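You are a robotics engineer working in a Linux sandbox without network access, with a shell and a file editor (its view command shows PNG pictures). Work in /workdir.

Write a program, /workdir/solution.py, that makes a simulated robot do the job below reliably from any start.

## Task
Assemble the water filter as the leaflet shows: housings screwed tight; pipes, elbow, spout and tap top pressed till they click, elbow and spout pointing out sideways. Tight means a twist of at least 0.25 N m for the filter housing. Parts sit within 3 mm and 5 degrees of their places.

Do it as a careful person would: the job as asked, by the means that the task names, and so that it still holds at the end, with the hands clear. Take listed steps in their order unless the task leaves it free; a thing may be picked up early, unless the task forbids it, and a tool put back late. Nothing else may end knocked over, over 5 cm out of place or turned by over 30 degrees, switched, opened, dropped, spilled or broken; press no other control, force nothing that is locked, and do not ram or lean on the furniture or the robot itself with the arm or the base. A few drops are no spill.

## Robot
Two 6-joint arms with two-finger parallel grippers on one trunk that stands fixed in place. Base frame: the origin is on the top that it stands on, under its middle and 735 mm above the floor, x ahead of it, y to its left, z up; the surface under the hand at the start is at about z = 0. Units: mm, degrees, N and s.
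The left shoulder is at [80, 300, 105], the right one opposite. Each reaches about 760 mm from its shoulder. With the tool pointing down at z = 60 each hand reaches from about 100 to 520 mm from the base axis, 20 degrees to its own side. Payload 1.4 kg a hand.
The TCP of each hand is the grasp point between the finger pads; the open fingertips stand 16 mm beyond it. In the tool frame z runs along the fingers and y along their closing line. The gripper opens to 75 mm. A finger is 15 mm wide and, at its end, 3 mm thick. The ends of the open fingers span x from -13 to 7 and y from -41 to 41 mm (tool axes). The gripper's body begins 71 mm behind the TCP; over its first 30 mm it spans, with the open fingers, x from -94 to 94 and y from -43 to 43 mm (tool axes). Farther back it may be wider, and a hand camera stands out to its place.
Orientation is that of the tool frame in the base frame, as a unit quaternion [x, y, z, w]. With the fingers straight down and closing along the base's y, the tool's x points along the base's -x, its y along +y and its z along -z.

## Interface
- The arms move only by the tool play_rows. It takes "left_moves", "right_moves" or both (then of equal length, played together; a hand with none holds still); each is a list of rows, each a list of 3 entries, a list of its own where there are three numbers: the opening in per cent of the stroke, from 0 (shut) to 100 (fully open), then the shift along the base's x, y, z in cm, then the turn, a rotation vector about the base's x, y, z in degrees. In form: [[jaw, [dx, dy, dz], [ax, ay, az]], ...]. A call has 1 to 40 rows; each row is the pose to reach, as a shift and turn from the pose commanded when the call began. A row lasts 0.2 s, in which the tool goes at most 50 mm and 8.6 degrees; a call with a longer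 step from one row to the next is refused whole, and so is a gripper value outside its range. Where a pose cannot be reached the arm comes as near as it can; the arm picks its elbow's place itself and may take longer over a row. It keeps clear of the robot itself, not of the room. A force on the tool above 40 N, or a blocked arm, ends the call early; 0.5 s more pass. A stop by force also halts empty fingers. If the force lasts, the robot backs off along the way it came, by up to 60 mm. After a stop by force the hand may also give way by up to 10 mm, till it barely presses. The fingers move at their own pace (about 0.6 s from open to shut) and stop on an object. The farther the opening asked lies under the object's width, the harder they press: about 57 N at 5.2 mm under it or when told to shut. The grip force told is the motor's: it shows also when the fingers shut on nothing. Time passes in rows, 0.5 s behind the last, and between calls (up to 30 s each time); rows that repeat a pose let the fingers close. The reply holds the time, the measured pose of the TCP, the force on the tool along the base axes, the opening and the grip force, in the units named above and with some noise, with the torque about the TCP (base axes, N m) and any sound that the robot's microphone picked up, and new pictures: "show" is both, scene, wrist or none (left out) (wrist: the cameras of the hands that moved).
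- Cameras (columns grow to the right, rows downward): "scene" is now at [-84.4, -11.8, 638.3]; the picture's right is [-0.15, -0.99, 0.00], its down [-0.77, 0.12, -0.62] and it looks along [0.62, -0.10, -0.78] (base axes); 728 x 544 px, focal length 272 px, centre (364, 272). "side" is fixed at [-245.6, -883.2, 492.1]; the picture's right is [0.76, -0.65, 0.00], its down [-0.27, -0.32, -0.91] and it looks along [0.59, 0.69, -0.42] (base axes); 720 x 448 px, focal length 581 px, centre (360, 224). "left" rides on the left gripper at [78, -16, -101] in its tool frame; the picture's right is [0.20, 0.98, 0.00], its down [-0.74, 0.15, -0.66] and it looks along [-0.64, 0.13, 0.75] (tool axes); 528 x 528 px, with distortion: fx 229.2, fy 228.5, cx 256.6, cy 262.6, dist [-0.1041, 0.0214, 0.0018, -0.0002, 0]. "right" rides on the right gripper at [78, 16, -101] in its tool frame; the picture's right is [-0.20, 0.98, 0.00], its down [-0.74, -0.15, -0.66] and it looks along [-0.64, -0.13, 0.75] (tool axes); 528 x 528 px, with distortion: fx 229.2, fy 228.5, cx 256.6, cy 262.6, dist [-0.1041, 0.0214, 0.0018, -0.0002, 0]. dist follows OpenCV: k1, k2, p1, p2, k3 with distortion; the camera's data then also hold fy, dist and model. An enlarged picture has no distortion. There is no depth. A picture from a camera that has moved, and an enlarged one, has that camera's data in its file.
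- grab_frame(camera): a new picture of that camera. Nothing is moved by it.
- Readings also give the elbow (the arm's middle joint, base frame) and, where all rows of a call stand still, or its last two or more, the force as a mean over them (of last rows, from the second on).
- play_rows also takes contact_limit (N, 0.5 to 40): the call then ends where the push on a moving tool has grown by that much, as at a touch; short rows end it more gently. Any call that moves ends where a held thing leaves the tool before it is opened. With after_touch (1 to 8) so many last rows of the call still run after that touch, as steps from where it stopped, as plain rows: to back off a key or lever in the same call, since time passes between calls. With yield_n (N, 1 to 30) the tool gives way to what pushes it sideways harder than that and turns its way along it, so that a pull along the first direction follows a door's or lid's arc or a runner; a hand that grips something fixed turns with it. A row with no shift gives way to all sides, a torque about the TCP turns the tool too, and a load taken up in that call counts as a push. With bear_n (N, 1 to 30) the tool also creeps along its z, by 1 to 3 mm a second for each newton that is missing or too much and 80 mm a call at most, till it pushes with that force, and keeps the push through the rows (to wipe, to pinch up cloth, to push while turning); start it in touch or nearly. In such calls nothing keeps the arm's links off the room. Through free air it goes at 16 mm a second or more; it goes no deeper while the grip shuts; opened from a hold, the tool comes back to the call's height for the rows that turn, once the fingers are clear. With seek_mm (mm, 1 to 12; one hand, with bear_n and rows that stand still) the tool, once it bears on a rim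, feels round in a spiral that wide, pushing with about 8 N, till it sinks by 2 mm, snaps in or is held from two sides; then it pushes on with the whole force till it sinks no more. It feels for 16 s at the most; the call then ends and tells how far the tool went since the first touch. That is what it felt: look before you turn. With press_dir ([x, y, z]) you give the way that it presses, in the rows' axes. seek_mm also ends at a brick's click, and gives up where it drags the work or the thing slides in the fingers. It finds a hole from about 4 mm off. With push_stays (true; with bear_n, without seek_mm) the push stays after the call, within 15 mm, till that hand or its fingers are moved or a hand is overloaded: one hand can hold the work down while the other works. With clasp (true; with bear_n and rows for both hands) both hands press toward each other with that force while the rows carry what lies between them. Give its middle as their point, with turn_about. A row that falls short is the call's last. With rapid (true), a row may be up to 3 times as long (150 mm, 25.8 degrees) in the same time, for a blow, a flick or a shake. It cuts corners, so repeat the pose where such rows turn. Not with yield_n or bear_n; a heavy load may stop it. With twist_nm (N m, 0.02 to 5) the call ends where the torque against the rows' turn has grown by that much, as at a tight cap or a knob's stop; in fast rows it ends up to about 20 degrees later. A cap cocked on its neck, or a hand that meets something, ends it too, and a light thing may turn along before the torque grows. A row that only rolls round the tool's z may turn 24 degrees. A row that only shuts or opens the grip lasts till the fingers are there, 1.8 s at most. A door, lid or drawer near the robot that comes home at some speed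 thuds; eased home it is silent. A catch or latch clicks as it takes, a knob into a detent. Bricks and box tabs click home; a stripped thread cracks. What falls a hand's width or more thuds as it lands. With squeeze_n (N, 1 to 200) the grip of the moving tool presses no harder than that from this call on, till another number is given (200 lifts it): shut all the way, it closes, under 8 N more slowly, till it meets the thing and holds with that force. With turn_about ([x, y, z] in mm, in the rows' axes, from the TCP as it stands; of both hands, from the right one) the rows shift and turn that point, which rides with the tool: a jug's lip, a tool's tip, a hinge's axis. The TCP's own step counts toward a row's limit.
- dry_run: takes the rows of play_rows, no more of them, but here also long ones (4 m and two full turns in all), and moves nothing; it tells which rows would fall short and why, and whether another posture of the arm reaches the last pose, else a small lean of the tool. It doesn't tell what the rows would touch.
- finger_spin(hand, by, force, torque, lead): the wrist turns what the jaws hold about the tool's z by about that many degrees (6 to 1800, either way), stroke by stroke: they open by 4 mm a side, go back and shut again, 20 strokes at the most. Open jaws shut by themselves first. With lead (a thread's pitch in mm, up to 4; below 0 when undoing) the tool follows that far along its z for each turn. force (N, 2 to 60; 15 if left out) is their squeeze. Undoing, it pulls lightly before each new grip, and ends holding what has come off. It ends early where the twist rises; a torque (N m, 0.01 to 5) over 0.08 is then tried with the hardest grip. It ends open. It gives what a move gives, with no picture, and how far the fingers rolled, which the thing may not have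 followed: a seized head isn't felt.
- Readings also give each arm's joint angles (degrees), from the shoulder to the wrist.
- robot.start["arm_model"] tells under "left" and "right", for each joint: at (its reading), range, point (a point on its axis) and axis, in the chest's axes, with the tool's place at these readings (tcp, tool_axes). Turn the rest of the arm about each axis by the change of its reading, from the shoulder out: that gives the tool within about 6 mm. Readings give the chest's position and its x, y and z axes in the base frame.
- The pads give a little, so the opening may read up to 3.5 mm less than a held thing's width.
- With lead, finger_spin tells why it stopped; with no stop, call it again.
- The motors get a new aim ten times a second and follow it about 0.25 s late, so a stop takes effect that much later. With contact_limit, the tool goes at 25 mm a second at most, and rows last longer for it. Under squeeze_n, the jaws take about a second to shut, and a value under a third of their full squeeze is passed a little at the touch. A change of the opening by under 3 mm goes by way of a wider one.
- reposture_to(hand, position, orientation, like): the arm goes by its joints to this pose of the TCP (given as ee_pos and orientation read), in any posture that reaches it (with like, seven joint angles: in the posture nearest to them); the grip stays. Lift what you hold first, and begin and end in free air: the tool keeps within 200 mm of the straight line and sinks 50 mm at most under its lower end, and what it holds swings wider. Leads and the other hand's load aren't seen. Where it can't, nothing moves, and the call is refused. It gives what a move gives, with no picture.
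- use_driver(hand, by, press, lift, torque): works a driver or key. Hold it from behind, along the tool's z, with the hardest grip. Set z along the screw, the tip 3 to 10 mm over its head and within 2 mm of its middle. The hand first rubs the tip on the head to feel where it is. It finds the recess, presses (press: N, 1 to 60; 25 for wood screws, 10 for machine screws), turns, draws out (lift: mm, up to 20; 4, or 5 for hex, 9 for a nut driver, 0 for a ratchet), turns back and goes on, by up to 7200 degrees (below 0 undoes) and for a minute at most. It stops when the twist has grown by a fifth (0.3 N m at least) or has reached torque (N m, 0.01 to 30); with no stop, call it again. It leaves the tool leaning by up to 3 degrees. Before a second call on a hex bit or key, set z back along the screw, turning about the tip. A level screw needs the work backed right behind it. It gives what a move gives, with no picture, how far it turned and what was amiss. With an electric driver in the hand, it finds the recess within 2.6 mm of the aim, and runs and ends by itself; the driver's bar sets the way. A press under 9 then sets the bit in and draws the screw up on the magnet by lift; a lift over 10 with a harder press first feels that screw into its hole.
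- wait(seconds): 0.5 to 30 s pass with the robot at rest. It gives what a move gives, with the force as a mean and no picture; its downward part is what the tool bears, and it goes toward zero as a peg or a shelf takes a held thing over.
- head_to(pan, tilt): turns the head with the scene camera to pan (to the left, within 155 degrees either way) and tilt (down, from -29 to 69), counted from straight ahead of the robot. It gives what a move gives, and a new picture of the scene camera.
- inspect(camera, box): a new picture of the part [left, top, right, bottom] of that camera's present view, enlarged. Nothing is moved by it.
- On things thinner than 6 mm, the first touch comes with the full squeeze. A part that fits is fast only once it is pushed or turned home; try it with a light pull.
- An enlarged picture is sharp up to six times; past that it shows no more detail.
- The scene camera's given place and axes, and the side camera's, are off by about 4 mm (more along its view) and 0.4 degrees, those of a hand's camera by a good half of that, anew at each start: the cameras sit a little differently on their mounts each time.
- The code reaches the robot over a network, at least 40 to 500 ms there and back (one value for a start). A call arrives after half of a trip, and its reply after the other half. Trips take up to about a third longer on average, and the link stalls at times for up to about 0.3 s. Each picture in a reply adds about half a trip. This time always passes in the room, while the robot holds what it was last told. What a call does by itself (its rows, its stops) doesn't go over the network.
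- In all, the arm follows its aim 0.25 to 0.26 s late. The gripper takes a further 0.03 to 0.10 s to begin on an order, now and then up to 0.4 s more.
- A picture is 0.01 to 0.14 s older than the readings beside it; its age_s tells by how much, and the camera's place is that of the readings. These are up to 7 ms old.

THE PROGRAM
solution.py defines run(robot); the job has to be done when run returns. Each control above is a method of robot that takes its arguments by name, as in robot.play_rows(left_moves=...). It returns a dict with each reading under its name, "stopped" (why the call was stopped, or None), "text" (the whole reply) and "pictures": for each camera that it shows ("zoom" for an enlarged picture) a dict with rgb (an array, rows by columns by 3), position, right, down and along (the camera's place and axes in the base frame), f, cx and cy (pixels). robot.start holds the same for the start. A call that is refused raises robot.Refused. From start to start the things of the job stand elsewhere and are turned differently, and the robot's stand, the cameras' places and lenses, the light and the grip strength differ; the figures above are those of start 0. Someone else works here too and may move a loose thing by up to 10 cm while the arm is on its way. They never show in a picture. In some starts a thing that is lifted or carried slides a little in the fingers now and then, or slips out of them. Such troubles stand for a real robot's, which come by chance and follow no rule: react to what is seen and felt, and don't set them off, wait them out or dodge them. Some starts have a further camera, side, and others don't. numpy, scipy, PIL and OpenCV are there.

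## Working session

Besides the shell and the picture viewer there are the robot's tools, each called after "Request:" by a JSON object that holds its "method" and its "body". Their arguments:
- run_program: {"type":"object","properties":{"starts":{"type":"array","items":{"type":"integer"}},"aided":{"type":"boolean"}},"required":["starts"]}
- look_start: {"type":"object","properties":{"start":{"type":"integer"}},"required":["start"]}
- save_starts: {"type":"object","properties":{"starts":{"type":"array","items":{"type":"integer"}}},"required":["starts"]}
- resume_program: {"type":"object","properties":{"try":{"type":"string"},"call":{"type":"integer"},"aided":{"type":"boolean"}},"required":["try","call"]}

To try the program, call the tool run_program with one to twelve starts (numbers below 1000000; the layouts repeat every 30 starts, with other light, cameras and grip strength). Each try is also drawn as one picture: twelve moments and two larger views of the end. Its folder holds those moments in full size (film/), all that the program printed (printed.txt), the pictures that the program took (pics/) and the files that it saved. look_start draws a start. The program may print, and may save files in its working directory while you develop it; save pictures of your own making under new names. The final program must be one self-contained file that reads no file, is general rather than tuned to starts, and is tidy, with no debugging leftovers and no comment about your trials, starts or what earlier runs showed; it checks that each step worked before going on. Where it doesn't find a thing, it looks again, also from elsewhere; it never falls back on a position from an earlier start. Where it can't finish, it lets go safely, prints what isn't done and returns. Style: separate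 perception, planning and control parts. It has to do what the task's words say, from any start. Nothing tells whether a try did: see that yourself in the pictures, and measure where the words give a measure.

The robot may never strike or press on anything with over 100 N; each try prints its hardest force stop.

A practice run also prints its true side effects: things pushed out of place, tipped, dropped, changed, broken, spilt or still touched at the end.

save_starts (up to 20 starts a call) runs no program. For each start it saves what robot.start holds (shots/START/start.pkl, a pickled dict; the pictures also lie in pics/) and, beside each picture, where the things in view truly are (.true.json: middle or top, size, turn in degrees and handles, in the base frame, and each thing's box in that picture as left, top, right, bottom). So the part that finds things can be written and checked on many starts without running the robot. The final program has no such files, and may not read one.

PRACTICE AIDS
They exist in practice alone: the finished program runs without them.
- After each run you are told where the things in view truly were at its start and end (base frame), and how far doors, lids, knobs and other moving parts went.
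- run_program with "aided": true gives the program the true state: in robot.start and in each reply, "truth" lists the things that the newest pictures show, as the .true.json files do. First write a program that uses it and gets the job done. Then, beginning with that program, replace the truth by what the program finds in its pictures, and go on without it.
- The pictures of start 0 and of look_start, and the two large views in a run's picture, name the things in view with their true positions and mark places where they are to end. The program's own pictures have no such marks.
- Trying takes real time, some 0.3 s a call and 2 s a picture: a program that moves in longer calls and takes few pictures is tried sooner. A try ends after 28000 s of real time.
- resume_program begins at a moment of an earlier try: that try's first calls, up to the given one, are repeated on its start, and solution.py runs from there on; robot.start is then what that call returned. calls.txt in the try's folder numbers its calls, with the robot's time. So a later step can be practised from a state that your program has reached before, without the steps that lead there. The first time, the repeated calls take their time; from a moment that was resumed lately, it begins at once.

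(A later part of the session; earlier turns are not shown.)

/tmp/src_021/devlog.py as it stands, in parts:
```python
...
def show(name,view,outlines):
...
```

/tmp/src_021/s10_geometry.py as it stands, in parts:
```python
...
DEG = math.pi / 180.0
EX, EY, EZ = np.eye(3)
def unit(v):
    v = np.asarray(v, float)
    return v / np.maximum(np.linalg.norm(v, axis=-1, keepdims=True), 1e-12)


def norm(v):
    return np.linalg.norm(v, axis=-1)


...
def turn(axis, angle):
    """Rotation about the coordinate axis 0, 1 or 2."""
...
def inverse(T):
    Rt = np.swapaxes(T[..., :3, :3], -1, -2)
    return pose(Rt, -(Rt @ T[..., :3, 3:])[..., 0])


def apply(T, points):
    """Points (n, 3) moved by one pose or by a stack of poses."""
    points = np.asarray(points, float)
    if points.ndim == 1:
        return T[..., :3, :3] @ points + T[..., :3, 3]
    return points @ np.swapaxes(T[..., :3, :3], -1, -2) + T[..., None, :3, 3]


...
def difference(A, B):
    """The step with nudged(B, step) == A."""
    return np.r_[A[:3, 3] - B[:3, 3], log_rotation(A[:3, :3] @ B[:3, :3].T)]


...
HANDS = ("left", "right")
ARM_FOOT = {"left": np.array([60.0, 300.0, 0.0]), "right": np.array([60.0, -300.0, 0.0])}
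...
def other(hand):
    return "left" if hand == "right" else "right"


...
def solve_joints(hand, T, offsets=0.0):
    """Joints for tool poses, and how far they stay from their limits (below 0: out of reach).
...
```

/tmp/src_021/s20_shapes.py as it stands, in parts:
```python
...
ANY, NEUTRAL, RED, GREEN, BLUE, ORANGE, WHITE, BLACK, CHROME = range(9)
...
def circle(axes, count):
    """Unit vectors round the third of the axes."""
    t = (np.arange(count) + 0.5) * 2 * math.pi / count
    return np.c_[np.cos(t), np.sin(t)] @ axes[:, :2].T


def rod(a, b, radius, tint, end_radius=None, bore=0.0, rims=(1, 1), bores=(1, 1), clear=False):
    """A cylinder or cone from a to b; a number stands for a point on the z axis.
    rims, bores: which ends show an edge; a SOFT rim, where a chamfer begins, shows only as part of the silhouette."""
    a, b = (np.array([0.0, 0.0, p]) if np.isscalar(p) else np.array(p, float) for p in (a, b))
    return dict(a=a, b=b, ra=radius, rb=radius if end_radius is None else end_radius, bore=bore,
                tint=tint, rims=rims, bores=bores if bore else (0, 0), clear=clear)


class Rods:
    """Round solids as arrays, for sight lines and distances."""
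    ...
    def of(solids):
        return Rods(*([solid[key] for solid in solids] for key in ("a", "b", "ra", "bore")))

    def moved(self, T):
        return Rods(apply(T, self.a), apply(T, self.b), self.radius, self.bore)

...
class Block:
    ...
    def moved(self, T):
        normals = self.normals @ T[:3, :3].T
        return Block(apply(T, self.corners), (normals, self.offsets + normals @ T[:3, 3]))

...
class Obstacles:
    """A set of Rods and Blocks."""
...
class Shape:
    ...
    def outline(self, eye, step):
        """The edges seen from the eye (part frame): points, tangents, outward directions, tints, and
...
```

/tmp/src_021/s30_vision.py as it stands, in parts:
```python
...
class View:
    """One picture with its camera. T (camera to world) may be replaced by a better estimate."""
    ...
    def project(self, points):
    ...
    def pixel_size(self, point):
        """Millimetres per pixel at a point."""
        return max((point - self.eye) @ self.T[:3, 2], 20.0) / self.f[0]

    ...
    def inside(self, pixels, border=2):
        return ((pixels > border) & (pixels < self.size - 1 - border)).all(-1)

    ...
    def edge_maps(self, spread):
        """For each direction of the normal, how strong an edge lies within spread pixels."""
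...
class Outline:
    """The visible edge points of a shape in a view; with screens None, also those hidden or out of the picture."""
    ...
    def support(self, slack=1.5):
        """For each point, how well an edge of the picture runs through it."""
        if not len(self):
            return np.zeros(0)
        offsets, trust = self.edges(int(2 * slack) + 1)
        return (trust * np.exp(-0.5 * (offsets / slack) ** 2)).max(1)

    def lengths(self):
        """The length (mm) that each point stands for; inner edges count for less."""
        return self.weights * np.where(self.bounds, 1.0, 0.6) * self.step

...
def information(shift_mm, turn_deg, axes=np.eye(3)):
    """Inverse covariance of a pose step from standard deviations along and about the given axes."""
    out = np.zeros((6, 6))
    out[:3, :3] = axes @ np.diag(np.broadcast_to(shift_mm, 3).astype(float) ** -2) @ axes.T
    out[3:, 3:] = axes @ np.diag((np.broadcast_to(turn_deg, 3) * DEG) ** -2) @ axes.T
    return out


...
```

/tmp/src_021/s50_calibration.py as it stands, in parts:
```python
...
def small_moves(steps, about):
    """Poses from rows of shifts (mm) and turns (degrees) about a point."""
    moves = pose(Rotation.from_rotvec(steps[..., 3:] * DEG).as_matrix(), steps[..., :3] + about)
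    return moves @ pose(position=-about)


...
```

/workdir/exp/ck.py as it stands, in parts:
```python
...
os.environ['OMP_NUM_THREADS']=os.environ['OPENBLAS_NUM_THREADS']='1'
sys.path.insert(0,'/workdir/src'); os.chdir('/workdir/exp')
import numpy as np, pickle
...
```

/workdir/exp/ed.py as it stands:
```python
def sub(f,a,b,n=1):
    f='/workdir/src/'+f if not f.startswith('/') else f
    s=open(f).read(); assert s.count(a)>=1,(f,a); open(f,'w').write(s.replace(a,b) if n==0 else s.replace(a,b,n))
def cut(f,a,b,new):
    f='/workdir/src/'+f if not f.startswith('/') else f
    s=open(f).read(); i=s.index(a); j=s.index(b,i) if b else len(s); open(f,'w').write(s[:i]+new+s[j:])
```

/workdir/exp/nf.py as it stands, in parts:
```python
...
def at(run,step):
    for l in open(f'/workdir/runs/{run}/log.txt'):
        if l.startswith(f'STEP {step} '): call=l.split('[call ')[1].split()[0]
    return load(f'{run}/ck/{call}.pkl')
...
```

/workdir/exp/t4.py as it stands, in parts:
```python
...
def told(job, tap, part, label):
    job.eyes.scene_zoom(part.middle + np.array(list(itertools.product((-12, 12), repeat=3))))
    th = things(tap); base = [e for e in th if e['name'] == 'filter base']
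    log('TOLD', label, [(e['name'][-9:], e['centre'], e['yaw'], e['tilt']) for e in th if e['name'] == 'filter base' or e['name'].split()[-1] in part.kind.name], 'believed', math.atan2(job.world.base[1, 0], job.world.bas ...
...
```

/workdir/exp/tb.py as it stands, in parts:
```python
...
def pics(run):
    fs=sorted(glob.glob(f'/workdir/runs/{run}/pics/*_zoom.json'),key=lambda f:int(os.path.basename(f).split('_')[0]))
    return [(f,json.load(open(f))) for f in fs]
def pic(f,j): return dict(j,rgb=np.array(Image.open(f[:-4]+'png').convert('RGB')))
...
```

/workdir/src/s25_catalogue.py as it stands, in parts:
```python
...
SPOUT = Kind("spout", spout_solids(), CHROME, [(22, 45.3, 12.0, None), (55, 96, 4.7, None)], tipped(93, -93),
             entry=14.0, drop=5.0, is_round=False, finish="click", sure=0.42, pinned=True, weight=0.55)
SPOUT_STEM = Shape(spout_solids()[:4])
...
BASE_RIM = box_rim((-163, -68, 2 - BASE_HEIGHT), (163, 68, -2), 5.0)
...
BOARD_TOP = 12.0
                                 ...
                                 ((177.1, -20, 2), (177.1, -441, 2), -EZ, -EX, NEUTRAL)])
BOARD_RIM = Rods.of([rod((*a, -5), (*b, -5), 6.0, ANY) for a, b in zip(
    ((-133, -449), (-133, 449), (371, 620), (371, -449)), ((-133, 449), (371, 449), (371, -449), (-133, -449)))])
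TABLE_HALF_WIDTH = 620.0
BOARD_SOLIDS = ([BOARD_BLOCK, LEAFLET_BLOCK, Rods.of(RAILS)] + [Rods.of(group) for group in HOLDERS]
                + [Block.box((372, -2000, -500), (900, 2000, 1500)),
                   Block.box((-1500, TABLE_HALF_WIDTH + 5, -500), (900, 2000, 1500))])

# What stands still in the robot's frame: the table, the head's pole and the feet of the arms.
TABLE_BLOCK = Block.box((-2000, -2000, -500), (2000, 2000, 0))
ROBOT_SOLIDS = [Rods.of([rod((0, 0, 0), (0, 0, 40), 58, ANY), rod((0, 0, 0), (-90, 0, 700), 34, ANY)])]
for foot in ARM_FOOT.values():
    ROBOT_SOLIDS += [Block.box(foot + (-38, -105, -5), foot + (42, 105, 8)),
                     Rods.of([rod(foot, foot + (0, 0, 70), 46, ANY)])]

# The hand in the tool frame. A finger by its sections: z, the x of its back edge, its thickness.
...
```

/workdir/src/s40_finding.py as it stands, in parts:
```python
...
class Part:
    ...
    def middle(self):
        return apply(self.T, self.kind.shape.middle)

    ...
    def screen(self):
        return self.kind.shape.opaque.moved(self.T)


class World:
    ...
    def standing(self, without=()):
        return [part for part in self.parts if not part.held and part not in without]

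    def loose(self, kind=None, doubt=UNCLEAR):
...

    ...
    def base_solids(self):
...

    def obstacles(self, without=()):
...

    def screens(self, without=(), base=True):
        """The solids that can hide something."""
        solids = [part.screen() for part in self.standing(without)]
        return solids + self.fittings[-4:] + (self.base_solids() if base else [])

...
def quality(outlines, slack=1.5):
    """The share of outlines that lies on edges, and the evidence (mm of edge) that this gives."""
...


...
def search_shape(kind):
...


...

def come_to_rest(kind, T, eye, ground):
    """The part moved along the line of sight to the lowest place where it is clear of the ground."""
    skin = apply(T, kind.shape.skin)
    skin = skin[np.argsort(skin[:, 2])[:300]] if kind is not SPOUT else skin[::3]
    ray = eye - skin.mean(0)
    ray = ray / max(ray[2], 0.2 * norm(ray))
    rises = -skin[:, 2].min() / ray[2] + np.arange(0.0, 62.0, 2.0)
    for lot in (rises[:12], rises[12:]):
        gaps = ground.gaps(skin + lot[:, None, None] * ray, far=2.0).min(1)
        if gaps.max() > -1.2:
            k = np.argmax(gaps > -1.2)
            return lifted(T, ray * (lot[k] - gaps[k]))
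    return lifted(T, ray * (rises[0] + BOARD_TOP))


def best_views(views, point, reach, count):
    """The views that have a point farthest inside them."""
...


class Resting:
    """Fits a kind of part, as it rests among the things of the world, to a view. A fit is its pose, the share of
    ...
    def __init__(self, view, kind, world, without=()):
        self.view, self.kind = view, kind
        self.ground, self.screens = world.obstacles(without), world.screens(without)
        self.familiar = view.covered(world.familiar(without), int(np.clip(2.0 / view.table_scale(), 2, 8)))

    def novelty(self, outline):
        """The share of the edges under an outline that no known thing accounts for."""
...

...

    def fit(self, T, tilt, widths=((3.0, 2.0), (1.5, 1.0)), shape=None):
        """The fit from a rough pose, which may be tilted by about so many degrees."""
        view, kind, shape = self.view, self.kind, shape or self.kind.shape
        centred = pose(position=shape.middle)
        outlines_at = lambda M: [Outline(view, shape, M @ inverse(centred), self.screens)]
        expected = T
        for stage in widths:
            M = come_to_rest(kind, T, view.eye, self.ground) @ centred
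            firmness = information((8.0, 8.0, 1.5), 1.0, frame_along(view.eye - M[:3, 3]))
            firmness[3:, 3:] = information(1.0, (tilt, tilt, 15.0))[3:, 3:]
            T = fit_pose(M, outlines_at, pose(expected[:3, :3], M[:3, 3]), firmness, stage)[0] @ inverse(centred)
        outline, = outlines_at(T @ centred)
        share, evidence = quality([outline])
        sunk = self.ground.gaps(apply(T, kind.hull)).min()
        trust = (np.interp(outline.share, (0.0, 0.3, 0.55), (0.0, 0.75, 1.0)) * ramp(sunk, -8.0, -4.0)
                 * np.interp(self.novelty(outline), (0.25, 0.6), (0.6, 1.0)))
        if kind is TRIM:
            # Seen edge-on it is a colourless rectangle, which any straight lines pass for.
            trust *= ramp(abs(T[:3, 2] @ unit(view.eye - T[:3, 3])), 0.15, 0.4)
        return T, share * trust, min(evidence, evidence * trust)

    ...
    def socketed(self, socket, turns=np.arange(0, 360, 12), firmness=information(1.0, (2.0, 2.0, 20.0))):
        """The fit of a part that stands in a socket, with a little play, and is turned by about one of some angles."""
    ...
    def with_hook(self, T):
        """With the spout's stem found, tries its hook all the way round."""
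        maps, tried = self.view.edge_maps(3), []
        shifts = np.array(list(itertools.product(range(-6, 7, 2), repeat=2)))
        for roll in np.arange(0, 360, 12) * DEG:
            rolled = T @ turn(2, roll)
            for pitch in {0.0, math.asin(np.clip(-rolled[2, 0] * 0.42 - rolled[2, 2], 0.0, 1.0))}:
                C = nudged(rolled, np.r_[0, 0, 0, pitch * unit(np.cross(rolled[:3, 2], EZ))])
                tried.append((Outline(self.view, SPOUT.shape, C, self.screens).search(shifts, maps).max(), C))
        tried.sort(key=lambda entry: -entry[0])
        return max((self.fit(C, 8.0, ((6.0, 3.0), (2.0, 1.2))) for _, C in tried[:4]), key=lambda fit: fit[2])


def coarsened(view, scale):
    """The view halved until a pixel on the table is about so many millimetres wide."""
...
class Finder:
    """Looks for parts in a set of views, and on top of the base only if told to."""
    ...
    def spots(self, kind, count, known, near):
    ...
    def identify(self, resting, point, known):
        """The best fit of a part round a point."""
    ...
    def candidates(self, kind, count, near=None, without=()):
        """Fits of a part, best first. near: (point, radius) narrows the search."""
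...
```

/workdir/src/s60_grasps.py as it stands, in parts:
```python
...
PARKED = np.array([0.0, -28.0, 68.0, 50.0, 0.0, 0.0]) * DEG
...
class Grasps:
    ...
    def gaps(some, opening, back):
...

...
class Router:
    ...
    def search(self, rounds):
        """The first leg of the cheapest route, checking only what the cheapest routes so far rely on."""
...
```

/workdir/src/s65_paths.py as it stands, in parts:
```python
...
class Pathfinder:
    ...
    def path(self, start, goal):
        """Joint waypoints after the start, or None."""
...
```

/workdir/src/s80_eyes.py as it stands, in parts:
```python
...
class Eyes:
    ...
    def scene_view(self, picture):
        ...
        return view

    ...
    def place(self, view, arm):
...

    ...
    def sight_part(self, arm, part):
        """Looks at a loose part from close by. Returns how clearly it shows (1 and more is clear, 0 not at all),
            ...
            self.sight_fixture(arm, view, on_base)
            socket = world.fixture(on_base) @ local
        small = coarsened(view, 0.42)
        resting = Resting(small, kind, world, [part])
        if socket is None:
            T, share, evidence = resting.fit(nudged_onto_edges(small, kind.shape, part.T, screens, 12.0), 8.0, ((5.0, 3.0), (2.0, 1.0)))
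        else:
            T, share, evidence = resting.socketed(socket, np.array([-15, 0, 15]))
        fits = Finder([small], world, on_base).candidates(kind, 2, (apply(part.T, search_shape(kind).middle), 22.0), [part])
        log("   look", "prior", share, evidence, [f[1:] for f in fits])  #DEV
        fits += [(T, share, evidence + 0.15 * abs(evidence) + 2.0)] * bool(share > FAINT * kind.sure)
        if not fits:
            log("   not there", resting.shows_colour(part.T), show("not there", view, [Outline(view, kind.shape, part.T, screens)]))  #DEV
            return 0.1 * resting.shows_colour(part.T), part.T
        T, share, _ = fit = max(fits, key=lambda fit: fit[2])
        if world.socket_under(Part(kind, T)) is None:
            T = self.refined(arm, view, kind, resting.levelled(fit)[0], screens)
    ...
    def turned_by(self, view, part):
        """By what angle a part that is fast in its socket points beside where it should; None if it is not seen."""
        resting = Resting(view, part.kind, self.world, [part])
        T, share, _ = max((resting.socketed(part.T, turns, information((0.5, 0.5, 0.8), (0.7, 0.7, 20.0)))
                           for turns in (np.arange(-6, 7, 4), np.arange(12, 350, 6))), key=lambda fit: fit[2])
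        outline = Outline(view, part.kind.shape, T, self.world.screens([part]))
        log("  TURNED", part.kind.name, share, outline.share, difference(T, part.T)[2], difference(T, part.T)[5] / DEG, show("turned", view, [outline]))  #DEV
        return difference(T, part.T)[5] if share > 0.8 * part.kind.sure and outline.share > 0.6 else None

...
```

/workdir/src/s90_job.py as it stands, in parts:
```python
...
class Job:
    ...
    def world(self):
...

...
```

View /workdir/v/m.png

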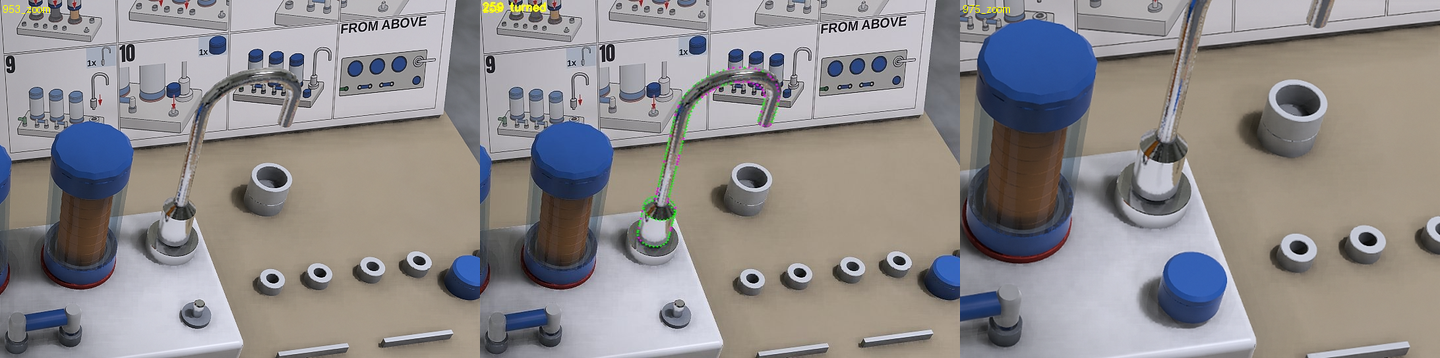

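```bash
cd /workdir; cat > /tmp/e2.py <<'E'
import sys; sys.path.insert(0,'/workdir/exp')
from ed import *
f='s80_eyes.py'
cut(f,"        T, share, _ = max((resting.socketed(part.T, turns","        outline = Outline(view, part.kind.shape, T, self","""        near, far = (resting.socketed(part.T, turns, information((0.5, 0.5, 0.8), (0.7, 0.7, 20.0)))
                     for turns in (np.arange(-18, 19, 4), np.arange(24, 340, 6)))
        T, share, _ = far if far[1] > near[1] + 0.13 else near
""")
E
python3 /tmp/e2.py; cd exp; python3 tb.py 20 24 29 2>&1 | grep -v "aligned\|TURNED"; cat > sv.py <<'E'
from tb import *
import s40_finding
def survey(run):
    job=at(run,0); W=job.world; E=job.eyes
    for a in job.arms.values(): a.q=PARKED
    P=pics(run)[:8]
    return job,[E.scene_view(pic(*p)) for p in P]
def draw(v,shape,Ts,W,name,box=None):
    im=v.rgb.copy()
    for T,c in zip(Ts,[(0,255,0),(255,0,255),(255,255,0),(0,255,255)]):
        for p in Outline(v,shape,T,None,4).pixels: cv2.circle(im,tuple(int(x) for x in p),1,c,-1)
    if box is not None:
        c=v.project(box).astype(int); r=int(150/v.pixel_size(box)); im=im[max(c[1]-r,0):c[1]+r,max(c[0]-r,0):c[0]+r]
    Image.fromarray(im).save(name)
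if __name__=='__main__':
    for s,pt in ((23,(562,-483,15)),(28,(255,-167,50))):
        job,V=survey(f'021_start{s}'); pt=np.array(pt,float)
        v=best_views(V,pt,60,1)[0]; draw(v,SPOUT.shape,[p.T for p in job.world.loose(SPOUT)],job.world,f'/workdir/v/s{s}.png',pt)
        print(s,job.world.board[:3,3],job.world.base[:3,3],[p.middle for p in job.world.loose(SPOUT)])
E
python3 sv.py; cd ..; python3 mont.py v/m.png 2 600 v/s23.png v/s28.png
```

```text
20 elbow 769_zoom.json True -1.6 0.3 s
20 spout 837_zoom.json True 174.7 0.4 s
24 elbow 744_zoom.json True -5.9 0.3 s
24 spout 841_zoom.json True -0.2 0.4 s
29 elbow 902_zoom.json True -0.5 0.3 s
29 spout 953_zoom.json True -0.5 0.3 s
23 [355.    0.7  12. ] [355.8   0.9  47.5] [array([135.8, 593.9,  31.8])]
28 [346.4 -52.5  12. ] [348.1 -51.7  47.6] [array([510.6, 536. ,  34.6])]
```

View /workdir/v/m.png

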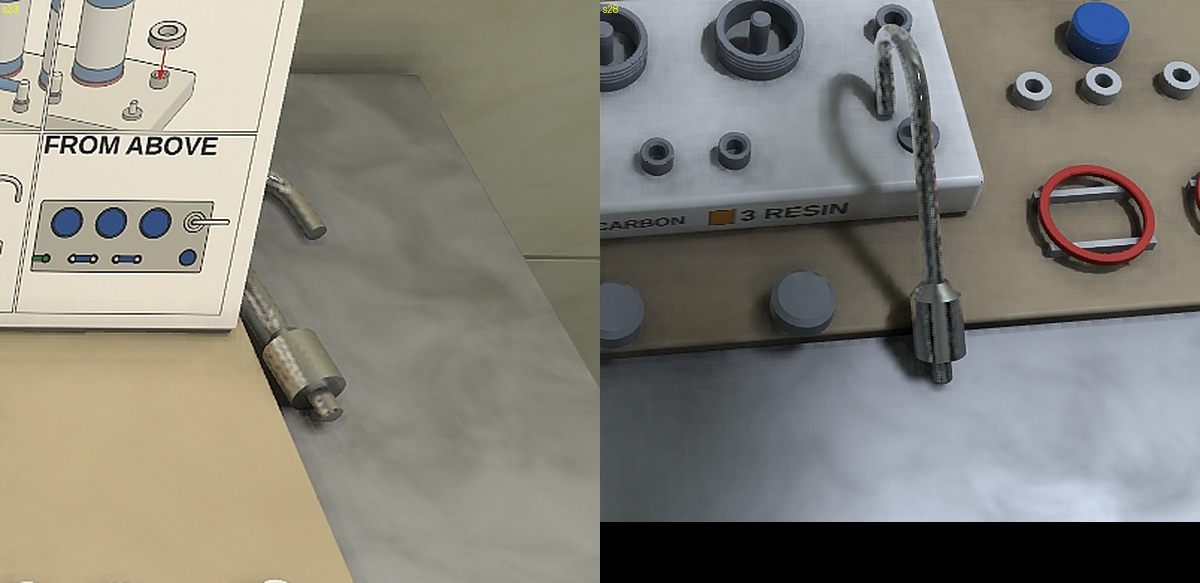

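```bash
cd /workdir; cat > /tmp/e3.py <<'E'
import sys; sys.path.insert(0,'/workdir/exp')
from ed import *
f='s40_finding.py'
sub(f,"self.fittings[-4:]","self.fittings[-5:]")
cut(f,"def come_to_rest(","    ray = eye - skin.mean(0)",'''def come_to_rest(skin, T, eye, ground):
    """A thing, given by points of its skin, moved along the line of sight to the lowest place that is clear of the ground."""
    skin = apply(T, skin)
''')
sub(f,"M = come_to_rest(kind, T, view.eye, self.ground) @ centred","""skin = kind.shape.skin
            skin = skin[::3] if kind is SPOUT else skin[np.argsort(skin @ T[2, :3])[:300]]
            M = come_to_rest(skin, T, view.eye, self.ground) @ centred""")
sub(f,'''        return T, share * trust, min(''','''        if shape is SPOUT.shape:
            # Its stem alone is just two straight lines: both ends have to show.
            found = outline.support() * outline.lengths()
            trust *= np.interp(min(found[outline.local[:, 2] < 53.0].sum(), found[outline.local[:, 0] > 8.0].sum()), (12, 40), (0.55, 1))
        return T, share * trust, min(''')
cut(f,'''        """With the spout's stem found''',"        tried.sort(key=lambda entry: -entry[0])\n        return max((self.fit(C",'''        """With the spout's stem found, tries its hook all the way round. For each way the stem is swung toward
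        the camera, which hardly shows, till the hook is just clear of the ground, and a little farther."""
        view, collar, foot = self.view, apply(T, 30.0 * EZ), SPOUT.hull[SPOUT.hull[:, 2] < 50.0]
        axis = unit(np.cross(T[:3, 2], view.eye - collar))
        stems = [small_moves(np.r_[0, 0, 0, angle * axis], collar) @ T for angle in np.arange(-32.0, 61.0, 4.0)]
        stems = np.array([come_to_rest(foot, stem, view.eye, self.ground) for stem in stems])
        maps, shifts, tried = view.edge_maps(3), np.array(list(itertools.product(range(-6, 7, 2), repeat=2))), []
        for roll in turn(2, np.arange(0, 360, 12) * DEG):
            lowest = (self.ground.gaps(apply(stems @ roll, SPOUT.hull), far=2.0).min(1) > -3.5).argmax()
            for C in stems[lowest:lowest + 3:2] @ roll:
                tried.append((Outline(view, SPOUT.shape, C, self.screens).search(shifts, maps).max(), C))
''')
sub(f,"for _, C in tried[:4]), key=lambda fit: fit[2])\n\n\ndef coarsened","for _, C in tried[:5]), key=lambda fit: fit[2])\n\n\ndef coarsened")
f='s25_catalogue.py'
cut(f,"BOARD_RIM = ","BOARD_SOLIDS = ",'''TABLE_HALF_WIDTH = 620.0


def rim_rods(corners, z, radius):
    return [rod((*a, z), (*b, z), radius, ANY) for a, b in zip(corners, corners[1:])]


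# The edges of the board and of the table.
BOARD_RIM = Rods.of(rim_rods([(-133, -449), (-133, 449), (371, 449), (371, -449), (-133, -449)], -5.0, 6.0)
                    + rim_rods([(-250, 622), (371, 622), (371, 449)], -BOARD_TOP, 8.0)
                    + rim_rods([(371, -449), (371, -622), (-250, -622)], -BOARD_TOP, 8.0))
''')
f='s80_eyes.py'
sub(f,"(apply(part.T, search_shape(kind).middle), 22.0)","(apply(part.T, search_shape(kind).middle), 45.0 if kind is SPOUT else 22.0)")
E
python3 /tmp/e3.py; cd exp; cat > sv2.py <<'E'
from sv import *
import re
from multiprocessing import Pool
def one(run):
    job,V=survey(run); W=job.world
    log=open(f'/workdir/runs/{run}/log.txt').read(); true=None
    m=re.search(r'STEP 16.*?leg .*? at \[([^\]]*)\].*?examined spout \(([^)]*)\) moved \[([^\]]*)\]',log,re.S)
    if m: true=np.array(m[1].split(),float)+np.array(m[3].split(),float)
    W.parts=[p for p in W.parts if p.kind is not SPOUT]; W.refuted=[]
    t=time.time(); fits=Finder(V,W).candidates(SPOUT,6); t=time.time()-t
    if fits:
        pt=apply(fits[0][0],SPOUT.shape.middle); draw(best_views(V,pt,60,1)[0],SPOUT.shape,[fits[0][0]],W,f'/workdir/v/sp_{run}.png',pt)
    return f"{run} {t:.0f}s true {true} | "+' '.join(f"{apply(T,SPOUT.shape.middle).round()} {s:.2f} {e:.0f} x{T[2,0]:.1f} z{T[2,2]:.1f};" for T,s,e in fits[:2])
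if __name__=='__main__':
    runs=sys.argv[1:] or sorted(os.path.basename(r) for r in glob.glob('/workdir/runs/02[01]_start*'))
    for r in Pool(4).imap(one,runs): print(r)
E
nproc; python3 sv2.py
```

```text
2multiprocessing.pool.RemoteTraceback: 
"""
Traceback (most recent call last):
  File "/workdir/exp/sv2.py", line 5, in one
    job,V=survey(run); W=job.world
          ~~~~~~^^^^^
  File "/workdir/exp/sv.py", line 4, in survey
    job=at(run,0); W=job.world; E=job.eyes
  File "/workdir/exp/nf.py", line 5, in at
    return load(f'{run}/ck/{call}.pkl')
                            ^^^^
UnboundLocalError: cannot access local variable 'call' where it is not associated with a value
"""

The above exception was the direct cause of the following exception:

Traceback (most recent call last):
  File "/workdir/exp/sv2.py", line 16, in <module>
    for r in Pool(4).imap(one,runs): print(r)
             ~~~~~~~~~~~~^^^^^^^^^^
UnboundLocalError: cannot access local variable 'call' where it is not associated with a value
```

```bash
cd /workdir/exp; sed -i "s|    job=at(run,0); W=job.world; E=job.eyes|    job=load(f'{run}/ck/%d.pkl'%min(int(f[:-4]) for f in os.listdir(f'/workdir/runs/{run}/ck'))); W=job.world; E=job.eyes|" sv.py; sed -i 's/Pool(4)/Pool(2)/' sv2.py; python3 sv2.py
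```

```text
multiprocessing.pool.RemoteTraceback: 
"""
Traceback (most recent call last):
  File "/workdir/exp/sv2.py", line 10, in one
    t=time.time(); fits=Finder(V,W).candidates(SPOUT,6); t=time.time()-t
                        ~~~~~~~~~~~~~~~~~~~~~~^^^^^^^^^
  File "/workdir/src/s40_finding.py", line 444, in candidates
    fits = [self.identify(resting(view), point, known) for point in self.spots(kind, count, known + rims, near)
            ~~~~~~~~~~~~~^^^^^^^^^^^^^^^^^^^^^^^^^^^^^
  File "/workdir/src/s40_finding.py", line 435, in identify
    fit = resting.with_hook(fit[0])
  File "/workdir/src/s40_finding.py", line 374, in with_hook
    stems = [small_moves(np.r_[0, 0, 0, angle * axis], collar) @ T for angle in np.arange(-32.0, 61.0, 4.0)]
             ^^^^^^^^^^^
NameError: name 'small_moves' is not defined
"""

The above exception was the direct cause of the following exception:

Traceback (most recent call last):
  File "/workdir/exp/sv2.py", line 16, in <module>
    for r in Pool(2).imap(one,runs): print(r)
             ~~~~~~~~~~~~^^^^^^^^^^
NameError: name 'small_moves' is not defined
```

```bash
cd /workdir; grep -n "def small_moves" -A8 src/*.py; grep -n "def nudged" -A5 src/s10_geometry.py
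```

```text
src/s50_calibration.py:22:def small_moves(steps, about):
src/s50_calibration.py-23-    """Poses from rows of shifts (mm) and turns (degrees) about a point."""
src/s50_calibration.py-24-    moves = pose(Rotation.from_rotvec(steps[..., 3:] * DEG).as_matrix(), steps[..., :3] + about)
src/s50_calibration.py-25-    return moves @ pose(position=-about)
src/s50_calibration.py-26-
src/s50_calibration.py-27-
src/s50_calibration.py-28-def spread(shift_mm, turn_deg):
src/s50_calibration.py-29-    """The covariance of a pose step."""
src/s50_calibration.py-30-    return np.linalg.inv(information(shift_mm, turn_deg))
75:def nudged(T, step):
76-    """The pose shifted by step[:3] and turned about its own origin by step[3:], in outer axes."""
77-    return pose(exp_rotation(step[3:]) @ T[:3, :3], T[:3, 3] + step[:3])
78-
79-
80-def difference(A, B):
```

```bash
cd /workdir; python3 - <<'E'
import sys; sys.path.insert(0,'/workdir/exp')
from ed import *
s=open('src/s50_calibration.py').read()
i=s.index('def small_moves'); j=s.index('def spread'); fn=s[i:j]
open('src/s50_calibration.py','w').write(s[:i]+s[j:])
sub('s10_geometry.py','def difference(A, B):',fn+'def difference(A, B):')
E
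cd exp; python3 sv2.py
```

```text
020_start0 4s true [536.6 -57.4  20.6] | [535. -57.  22.] 0.59 129 x0.0 z-0.1; [535. -57.  22.] 0.58 126 x0.0 z-0.1;
020_start1 4s true [ 386.8 -171.2   27.6] | [ 390. -171.   28.] 0.54 112 x-0.0 z0.1;
020_start10 3s true [508.6 129.   21.4] | [510. 127.  21.] 0.63 118 x-0.0 z-0.1;
020_start11 3s true [ 393.3 -317.4   22.8] | [ 393. -316.   23.] 0.45 73 x-0.0 z-0.1;
020_start12 3s true [ 386.9 -388.6   22.8] | [ 407. -364.   55.] 0.37 23 x1.0 z0.1;
020_start13 3s true [ 467.3 -262.    20.3] | [ 467. -264.   21.] 0.54 111 x-0.0 z-0.1; [ 426. -227.   53.] 0.34 21 x-0.7 z0.7;
020_start16 3s true [500.9 125.7  21.8] | [501. 127.  21.] 0.48 84 x-0.0 z-0.1; [689. 454.  41.] 0.32 30 x0.6 z-0.0;
020_start17 4s true [ 297.3 -253.7   20.3] | [ 300. -254.   21.] 0.51 101 x0.0 z-0.1;
020_start18 3s true [228.8   2.   15.2] | [224.   1.  19.] 0.58 127 x-0.5 z0.1;
020_start19 3s true [ 483.4 -187.9   21.8] | [ 484. -186.   21.] 0.51 108 x0.0 z-0.1; [ 476. -184.   22.] 0.43 67 x0.0 z-0.1;
020_start3 4s true [ 387.4 -653.6   14.4] | [ 385. -652.   17.] 0.54 132 x-0.1 z-0.1; [ 376. -650.   24.] 0.38 44 x0.0 z-0.2;
020_start7 4s true [ 407.5 -187.    29.2] | [ 406. -186.   30.] 0.48 89 x0.3 z-0.1;
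021_start20 4s true [ 411.6 -350.1   30.4] | [ 428. -395.   35.] 0.52 101 x0.1 z0.1; [ 393. -370.   69.] 0.38 39 x0.2 z0.2;
021_start21 4s true [ 436.4 -532.6   20.5] | [ 437. -533.   22.] 0.53 114 x0.0 z-0.1;
021_start22 3s true [146.5 -62.5  10.6] | [ 355. -500.   16.] 0.63 172 x0.1 z0.0;
021_start23 3s true None | [695. 421.  41.] 0.29 21 x0.6 z-0.0;
021_start24 4s true [ 412.3 -331.1   19. ] | [ 412. -328.   18.] 0.58 148 x0.0 z-0.0;
021_start25 3s true [ 148.8 -513.4   10.1] | [ 149. -514.   10.] 0.43 57 x0.0 z-0.1; [ 150. -534.   22.] 0.29 31 x-0.6 z0.3;
021_start26 4s true [166.9 -77.3  14.2] | [170. -78.   9.] 0.70 179 x-0.0 z-0.1;
021_start27 4s true [ 396.  -237.2   20. ] | [ 396. -236.   21.] 0.58 130 x0.0 z-0.1; [ 377. -225.   29.] 0.33 43 x-0.6 z0.2;
021_start28 3s true [ 249.7 -152.1   49.4] | [ 271. -176.   49.] 0.55 126 x-0.7 z0.7;
021_start29 4s true [ 380.9 -357.6   37.7] | [ 366. -346.   57.] 0.49 101 x0.8 z0.2;
021_start41 3s true [ 392.8 -316.9   24.6] | [ 401. -314.   47.] 0.44 58 x0.8 z-0.0; [ 401. -314.   47.] 0.44 56 x0.8 z-0.0;
021_start47 3s true [ 300.7 -247.9   22.6] | [ 302. -247.   21.] 0.50 97 x-0.0 z-0.1;
```

```bash
cd /workdir; python3 - <<'E'
import sys; sys.path.insert(0,'/workdir/exp')
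from ed import *
f='s40_finding.py'
sub(f,"(12, 40), (0.55, 1))\n","(12, 40), (0.55, 1))\n            trust *= self.steadiness(T)\n")
sub(f,"    def fit(self, T, tilt,",'''    def steadiness(self, T):
        """Less than 1 for a spout whose hook would stand free in the air."""
        return np.interp(self.ground.gaps(apply(T, SPOUT.hull[SPOUT.hull[:, 0] > 40.0])).min(), (9.0, 20.0), (1.0, 0.75))

    def fit(self, T, tilt,''')
sub(f,"self.screens).search(shifts, maps).max(), C))","self.screens).search(shifts, maps).max() * self.steadiness(C), C))")
E
cd exp; python3 sv2.py 020_start12 020_start7 020_start18 021_start20 021_start23 021_start28 021_start29 021_start41; cd ..; python3 mont.py v/m.png 4 380 v/sp_020_start12.png v/sp_021_start20.png v/sp_021_start28.png v/sp_021_start29.png
```

```text
020_start12 3s true [ 386.9 -388.6   22.8] | [ 374. -359.   35.] 0.30 23 x-0.9 z0.2;
020_start7 4s true [ 407.5 -187.    29.2] | [ 406. -186.   30.] 0.48 89 x0.3 z-0.1;
020_start18 3s true [228.8   2.   15.2] | [224.   1.  19.] 0.58 127 x-0.5 z0.1;
021_start20 4s true [ 411.6 -350.1   30.4] | [ 431. -397.   32.] 0.45 86 x0.1 z0.1;
021_start23 3s true None | 
021_start28 3s true [ 249.7 -152.1   49.4] | [ 271. -176.   49.] 0.55 126 x-0.7 z0.7;
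021_start29 4s true [ 380.9 -357.6   37.7] | [ 380. -355.   38.] 0.46 86 x0.5 z-0.1;
021_start41 3s true [ 392.8 -316.9   24.6] | [ 388. -313.   26.] 0.43 63 x-0.0 z-0.1; [ 390. -314.   23.] 0.40 49 x-0.0 z-0.1;
```

View /workdir/v/m.png

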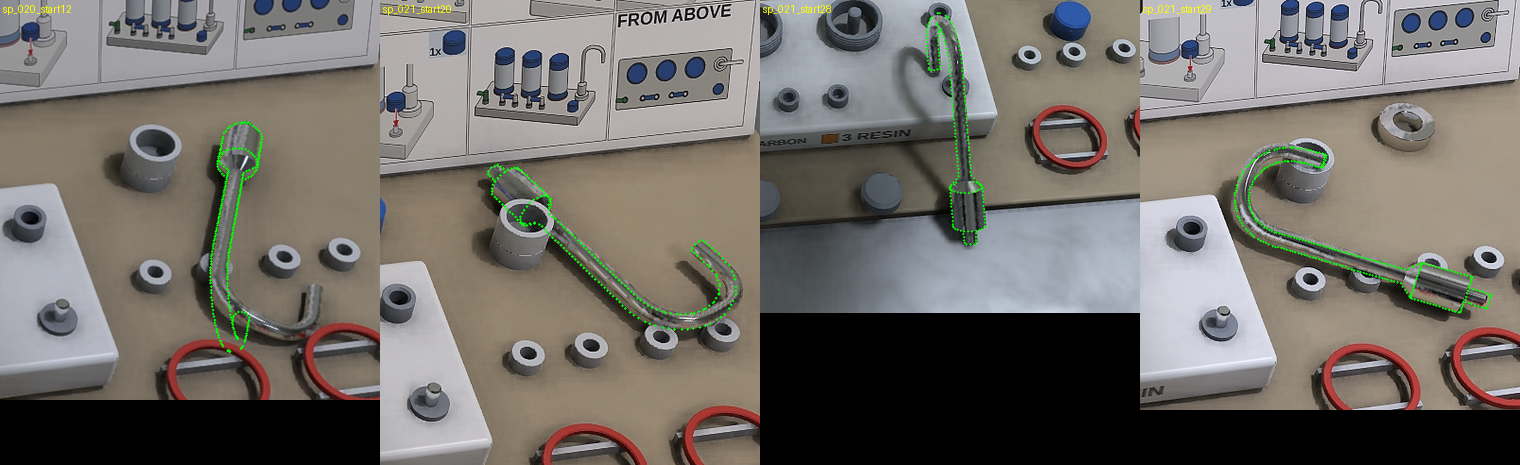

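```bash
cd /workdir; python3 - <<'E'
import sys; sys.path.insert(0,'/workdir/exp')
from ed import *
f='s40_finding.py'
sub(f,'''            lowest = (self.ground.gaps(apply(stems @ roll, SPOUT.hull), far=2.0).min(1) > -3.5).argmax()
            for C in stems[lowest:lowest + 3:2] @ roll:''','''            hulls = apply(stems @ roll, SPOUT.hull)
            clear, level = ((ground.gaps(hulls, far=2.0).min(1) > -3.5).argmax() for ground in (self.ground, self.floors))
            for C in stems[[k for k in {level, clear, clear + 2} if k < len(stems)]] @ roll:''')
sub(f,"        self.ground, self.screens = world.obstacles(without), world.screens(without)\n","        self.floors, self.ground, self.screens = Obstacles(world.floors), world.obstacles(without), world.screens(without)\n")
E
cd exp; cat > sv3.py <<'E'
from sv import *
def dbg(run,pt):
    job,V=survey(run); W=job.world; W.parts=[p for p in W.parts if p.kind is not SPOUT]
    F=Finder(V,W); known=W.fittings+W.base_solids()+[p.screen() for p in W.standing()]
    sp=F.spots(SPOUT,8,known+[BOARD_RIM.moved(W.board),BASE_RIM.moved(W.base)],None); print('spots',np.array(sp).round().tolist())
    of=Resting.fit
    def fit(s,T,*a,**k):
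        r=of(s,T,*a,**k); o=Outline(s.view,k.get('shape') or SPOUT.shape,r[0],s.screens)
        print('   ',apply(T,SPOUT_STEM.middle),T[2,:3].round(2),'->',apply(r[0],SPOUT_STEM.middle),r[0][2,:3].round(2),f'{r[1]:.2f} {r[2]:.0f} raw {quality([o])[0]:.2f} vis {o.share:.2f} sunk {s.ground.gaps(apply(r[0],SPOUT.hull)).min():.1f} nov {s.novelty(o):.2f}'); return r
    Resting.fit=fit
    p=min(sp,key=lambda p:norm(p-pt)); 
    for q in (p,np.array(pt,float)):
        print('at',q); v=best_views(V,q,60,1)[0]; F.identify(Resting(v,SPOUT,W),q,known)
    Resting.fit=of
dbg('020_start12',(420,-370,20)); dbg('021_start23',(550,-478,10))
E
python3 sv3.py
```

```text
spots [[409.0, -369.0, 23.0], [739.0, 453.0, 11.0], [298.0, -363.0, 23.0], [734.0, 424.0, 11.0], [723.0, 348.0, 23.0], [623.0, 419.0, 11.0], [728.0, 381.0, 11.0], [317.0, -340.0, 23.0]]
at [ 409.4 -368.7   22.8]
    [ 417.  -371.6   22.8] [ 0.   1.  -0.1] -> [ 419.2 -371.7   24.4] [0. 1. 0.] 0.31 3 raw 0.31 vis 1.00 sunk 0.1 nov 0.88
    [ 409.4 -368.7   22.8] [ 0.   1.  -0.1] -> [ 408.4 -366.6   24.4] [-0.  1. -0.] 0.23 -19 raw 0.23 vis 1.00 sunk 0.5 nov 0.70
    [ 417.9 -369.7   46.2] [-0.9  0.1  0.4] -> [ 407.1 -362.5   55.1] [-0.9  0.2  0.3] 0.23 -15 raw 0.25 vis 1.00 sunk -0.7 nov 0.88
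    [ 417.6 -369.7   42.9] [-0.8  0.5  0.3] -> [ 399.3 -359.9   56.2] [-0.9  0.4  0.2] 0.30 23 raw 0.38 vis 1.00 sunk -3.2 nov 0.88
    [ 419.3 -371.8   24.3] [-0.2  1.   0. ] -> [ 414.9 -368.9   29.6] [-0.2  1.   0. ] 0.31 3 raw 0.31 vis 1.00 sunk 3.4 nov 0.90
    [ 417.9 -369.7   46.2] [-0.9  0.3  0.4] -> [ 400.5 -360.5   56.8] [-0.9  0.3  0.2] 0.25 15 raw 0.36 vis 1.00 sunk -2.4 nov 0.87
    [ 418.5 -371.4   22.4] [ 0.   1.  -0.1] -> [ 417.1 -369.1   26.2] [-0.2  1.  -0. ] 0.27 -14 raw 0.27 vis 1.00 sunk -0.6 nov 0.90
at [ 420. -370.   20.]
    [ 418.9 -371.3   22.8] [ 0.   1.  -0.1] -> [ 420.2 -370.7   25.7] [0. 1. 0.] 0.36 15 raw 0.36 vis 1.00 sunk -0.7 nov 0.92
    [ 420.3 -373.1   22.8] [ 0.   1.  -0.1] -> [ 422.6 -372.3   25.2] [-0.  1. -0.] 0.22 -22 raw 0.22 vis 0.99 sunk 0.0 nov 0.86
    [ 419.1 -368.4   47.9] [-0.9  0.1  0.4] -> [ 411.7 -363.1   54.1] [-0.9  0.1  0.3] 0.34 14 raw 0.34 vis 1.00 sunk 0.5 nov 0.88
    [ 419.6 -370.6   23.4] [ 0.  1. -0.] -> [ 416.7 -370.1   27.2] [-0.2  1.  -0. ] 0.31 4 raw 0.31 vis 1.00 sunk 1.3 nov 0.89
    [ 418.9 -369.6   30.3] [-0.4  0.9  0.1] -> [ 418.6 -369.9   30.4] [-0.3  0.9  0.1] 0.32 9 raw 0.32 vis 1.00 sunk 1.5 nov 0.92
    [ 419.1 -368.4   47.9] [-0.8  0.3  0.4] -> [ 403.6 -362.7   53.4] [-0.9  0.3  0.2] 0.14 10 raw 0.38 vis 1.00 sunk -6.1 nov 0.88
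    [ 418.8 -370.2   21.6] [ 0.2  1.  -0.1] -> [ 415.8 -371.6   23.6] [ 0.1  1.  -0.1] 0.25 -21 raw 0.25 vis 0.95 sunk -1.3 nov 0.95
spots [[539.0, -466.0, 11.0], [737.0, 527.0, 11.0], [729.0, 550.0, 11.0], [738.0, 502.0, 11.0], [723.0, 444.0, 23.0], [592.0, 10.0, 23.0], [724.0, 350.0, 23.0], [624.0, 13.0, 23.0]]
at [ 539.4 -466.    10.8]
    [ 545.5 -460.5   10.8] [ 0.   1.  -0.1] -> [ 536.7 -454.1   23.8] [-0.  1. -0.] 0.00 0 raw 0.55 vis 0.78 sunk -15.9 nov 0.96
    [ 543.5 -462.8   10.8] [ 0.   1.  -0.1] -> [ 531.  -453.6   24.2] [ 0.  1. -0.] 0.00 -2 raw 0.29 vis 0.83 sunk -16.5 nov 0.59
at [ 550. -478.   10.]
    [ 545.  -468.6   10.8] [ 0.   1.  -0.1] -> [ 536.8 -454.1   23.8] [0. 1. 0.] 0.00 0 raw 0.55 vis 0.78 sunk -16.3 nov 0.96
    [ 545.  -471.6   10.8] [ 0.   1.  -0.1] -> [ 534.9 -459.3   23.4] [0. 1. 0.] 0.00 -30 raw 0.19 vis 0.91 sunk -13.5 nov 0.69
```

```bash
cd /workdir; python3 - <<'E'
import sys; sys.path.insert(0,'/workdir/exp')
from ed import *
f='s40_finding.py'
sub(f,'''        gaps = ground.gaps(skin + lot[:, None, None] * ray, far=2.0).min(1)
''','''        gaps, higher = (ground.gaps(skin + lot[:, None, None] * ray + up * EZ, far=2.0) for up in (0.0, 1.0))
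        # A slight overlap with a thing that stands beside it is no reason to lift it.
        gaps = np.minimum(gaps + 3.5 * (higher < gaps + 0.3), 2.0).min(1)
''')
E
cd exp; python3 sv3.py | tail -12; cat > cl.py <<'E'
from sv import *
def hand_view(job,f,j):
    E=job.eyes; v=View(pic(f,j),E.white)
    best=None
    for h in HANDS:
        tool=v.told@inverse(E.lens_mounts[h]); q,m=solve_joints(h,tool)
        if best is None or norm(tool[:2,3]-ARM_FOOT[h][:2])<best[0]: best=(norm(tool[:2,3]-ARM_FOOT[h][:2]),h,q)
    a=job.arms[best[1]]; a.q=a.aim=best[2]; job.arms[other(a.hand)].q=PARKED
    E.place(v,a); return a,v
if __name__=='__main__':
    run='021_start20'; job=at(run,16); W=job.world; part=W.loose(SPOUT)[0]
    P=[(f,j) for f,j in pics(run) if 790<int(os.path.basename(f).split('_')[0])<837]
    for f,j in P:
        a,v=hand_view(job,f,j)
        if v.inside(v.project(part.middle[None]))[0] and norm(v.eye-part.middle)<260: break
    print(f); a.width=37
    a,v=hand_view(job,f,j); job.eyes.wrist_view=lambda *x:v
    of=Resting.fit
    def fit(s,T,*a,**k):
        r=of(s,T,*a,**k); o=Outline(s.view,k.get('shape') or SPOUT.shape,r[0],s.screens)
        print('   ',apply(T,SPOUT_STEM.middle),T[2,:3].round(2),'->',apply(r[0],SPOUT_STEM.middle),r[0][2,:3].round(2),f'{r[1]:.2f} {r[2]:.0f} raw {quality([o])[0]:.2f} vis {o.share:.2f} sunk {s.ground.gaps(apply(r[0],SPOUT.hull)).min():.1f}'); return r
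    Resting.fit=fit
    c,T=job.eyes.sight_part(a,part); print(c); draw(v,SPOUT.shape,[T,part.T],W,'/workdir/v/m.png')
E
python3 cl.py
```

```text
    [ 419.1 -368.4   47.9] [-0.9  0.1  0.4] -> [ 411.7 -363.1   54.1] [-0.9  0.1  0.3] 0.34 14 raw 0.34 vis 1.00 sunk 0.5 nov 0.88
    [ 419.6 -370.6   23.4] [ 0.  1. -0.] -> [ 416.9 -370.2   27. ] [-0.2  1.  -0. ] 0.31 4 raw 0.31 vis 1.00 sunk 1.1 nov 0.89
    [ 418.9 -369.6   30.3] [-0.4  0.9  0.1] -> [ 418.6 -369.9   30.4] [-0.3  0.9  0.1] 0.32 9 raw 0.32 vis 1.00 sunk 1.5 nov 0.92
    [ 419.1 -368.4   47.9] [-0.8  0.3  0.4] -> [ 403.6 -362.7   53.4] [-0.9  0.3  0.2] 0.14 10 raw 0.38 vis 1.00 sunk -6.1 nov 0.88
    [ 418.8 -370.2   21.6] [ 0.2  1.  -0.1] -> [ 416.7 -372.2   22.5] [ 0.1  1.  -0.1] 0.25 -21 raw 0.25 vis 0.95 sunk -1.1 nov 0.95
spots [[539.0, -466.0, 11.0], [737.0, 527.0, 11.0], [729.0, 550.0, 11.0], [738.0, 502.0, 11.0], [723.0, 444.0, 23.0], [592.0, 10.0, 23.0], [724.0, 350.0, 23.0], [624.0, 13.0, 23.0]]
at [ 539.4 -466.    10.8]
    [ 545.5 -460.5   10.8] [ 0.   1.  -0.1] -> [ 536.7 -454.1   23.8] [-0.  1. -0.] 0.00 0 raw 0.55 vis 0.78 sunk -15.9 nov 0.96
    [ 543.5 -462.8   10.8] [ 0.   1.  -0.1] -> [ 531.  -453.6   24.2] [ 0.  1. -0.] 0.00 -2 raw 0.29 vis 0.83 sunk -16.5 nov 0.59
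at [ 550. -478.   10.]
    [ 545.  -468.6   10.8] [ 0.   1.  -0.1] -> [ 536.8 -454.1   23.8] [0. 1. 0.] 0.00 0 raw 0.55 vis 0.78 sunk -16.3 nov 0.96
    [ 545.  -471.6   10.8] [ 0.   1.  -0.1] -> [ 534.9 -459.3   23.4] [0. 1. 0.] 0.00 -30 raw 0.19 vis 0.91 sunk -13.5 nov 0.69
/workdir/runs/021_start20/pics/811_zoom.json
    [ 439.3 -362.8   28.2] [0.1 1.  0. ] -> [ 439.5 -366.9   23.4] [ 0.2  1.  -0. ] 0.30 15 raw 0.37 vis 0.57 sunk -0.5
    [ 441.9 -367.2   22.8] [ 0.   1.  -0.1] -> [ 440.2 -367.8   26.1] [0. 1. 0.] 0.61 74 raw 0.61 vis 0.91 sunk -0.3
    [ 440.8 -365.9   22.8] [ 0.   1.  -0.1] -> [ 439.9 -368.7   29.7] [ 0.  1. -0.] 0.30 -1 raw 0.30 vis 0.97 sunk 2.3
    [ 439.8 -368.    26.4] [-0.2 -1.   0. ] -> [ 437.3 -369.2   28.4] [-0.2 -1.   0. ] 0.34 40 raw 0.66 vis 0.48 sunk -0.4
    [ 440.  -367.7   23.4] [-0. -1. -0.] -> [ 439.5 -368.1   26.6] [-0.2 -1.   0. ] 0.32 37 raw 0.61 vis 0.50 sunk 0.5
    [ 438.8 -368.    21.6] [ 0.2 -1.  -0.1] -> [ 439.3 -368.2   26.7] [ 0. -1.  0.] 0.32 36 raw 0.62 vis 0.49 sunk 1.3
    [ 438.8 -368.    21.6] [ 0.4  0.9 -0.1] -> [ 437.1 -369.1   25.4] [ 0.5  0.8 -0.1] 0.24 16 raw 0.41 vis 0.55 sunk -0.7
    [ 440.  -367.7   23.4] [-0.2  1.  -0. ] -> [ 436.7 -369.6   28.6] [-0.2  1.   0. ] 0.44 50 raw 0.55 vis 0.55 sunk -0.8
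    [ 436.3 -369.3   25.5] [-0.   1.  -0.1] -> [ 438.5 -368.3   23.9] [-0.   1.  -0.1] 0.43 47 raw 0.51 vis 0.56 sunk -0.7
    [ 448.6 -363.8   22.8] [ 0.   1.  -0.1] -> [ 441.3 -367.3   25.2] [0. 1. 0.] 0.59 71 raw 0.59 vis 0.92 sunk -1.2
    [ 451.3 -365.1   22.8] [ 0.   1.  -0.1] -> [ 446.7 -364.3   22.7] [ 0.   1.  -0.1] 0.33 9 raw 0.33 vis 0.99 sunk -3.7
    [ 439.9 -368.    26.4] [-0.2 -1.   0. ] -> [ 437.3 -369.2   28.4] [-0.2 -1.   0. ] 0.33 37 raw 0.64 vis 0.48 sunk -0.4
    [ 440.1 -367.7   23.4] [-0. -1. -0.] -> [ 439.5 -368.1   26.6] [-0.2 -1.   0. ] 0.32 36 raw 0.61 vis 0.50 sunk 0.4
    [ 438.9 -368.    21.6] [ 0.2 -1.  -0.1] -> [ 439.3 -368.2   26.7] [ 0. -1.  0.] 0.32 37 raw 0.63 vis 0.49 sunk 1.3
    [ 438.9 -368.    21.6] [ 0.4  0.9 -0.1] -> [ 437.1 -369.    25.4] [ 0.5  0.8 -0.1] 0.24 17 raw 0.41 vis 0.55 sunk -0.8
    [ 440.1 -367.7   23.4] [-0.2  1.  -0. ] -> [ 438.4 -368.7   27.5] [-0.2  1.   0. ] 0.52 65 raw 0.59 vis 0.56 sunk 0.3
    [ 438.  -368.5   24.6] [ 0.   1.  -0.1] -> [ 438.5 -368.3   23.9] [-0.   1.  -0.1] 0.43 47 raw 0.51 vis 0.56 sunk -0.7
         look prior 0.3 15.16 [(np.float64(0.5201073826100746), np.float64(64.5213748738452)), (np.float64(0.44303265782312445), np.float64(49.712574290769886))]
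    [ 438.  -368.5   24.6] [ 0.   1.  -0.1] -> [ 438.5 -368.3   23.9] [-0.   1.  -0.1] 0.43 47 raw 0.51 vis 0.56 sunk -0.7
         sight 0.53 chi 1 [1.9 0.5 0.7] [-3.8 -1.1  0.2] 
1.2383509109763682
```

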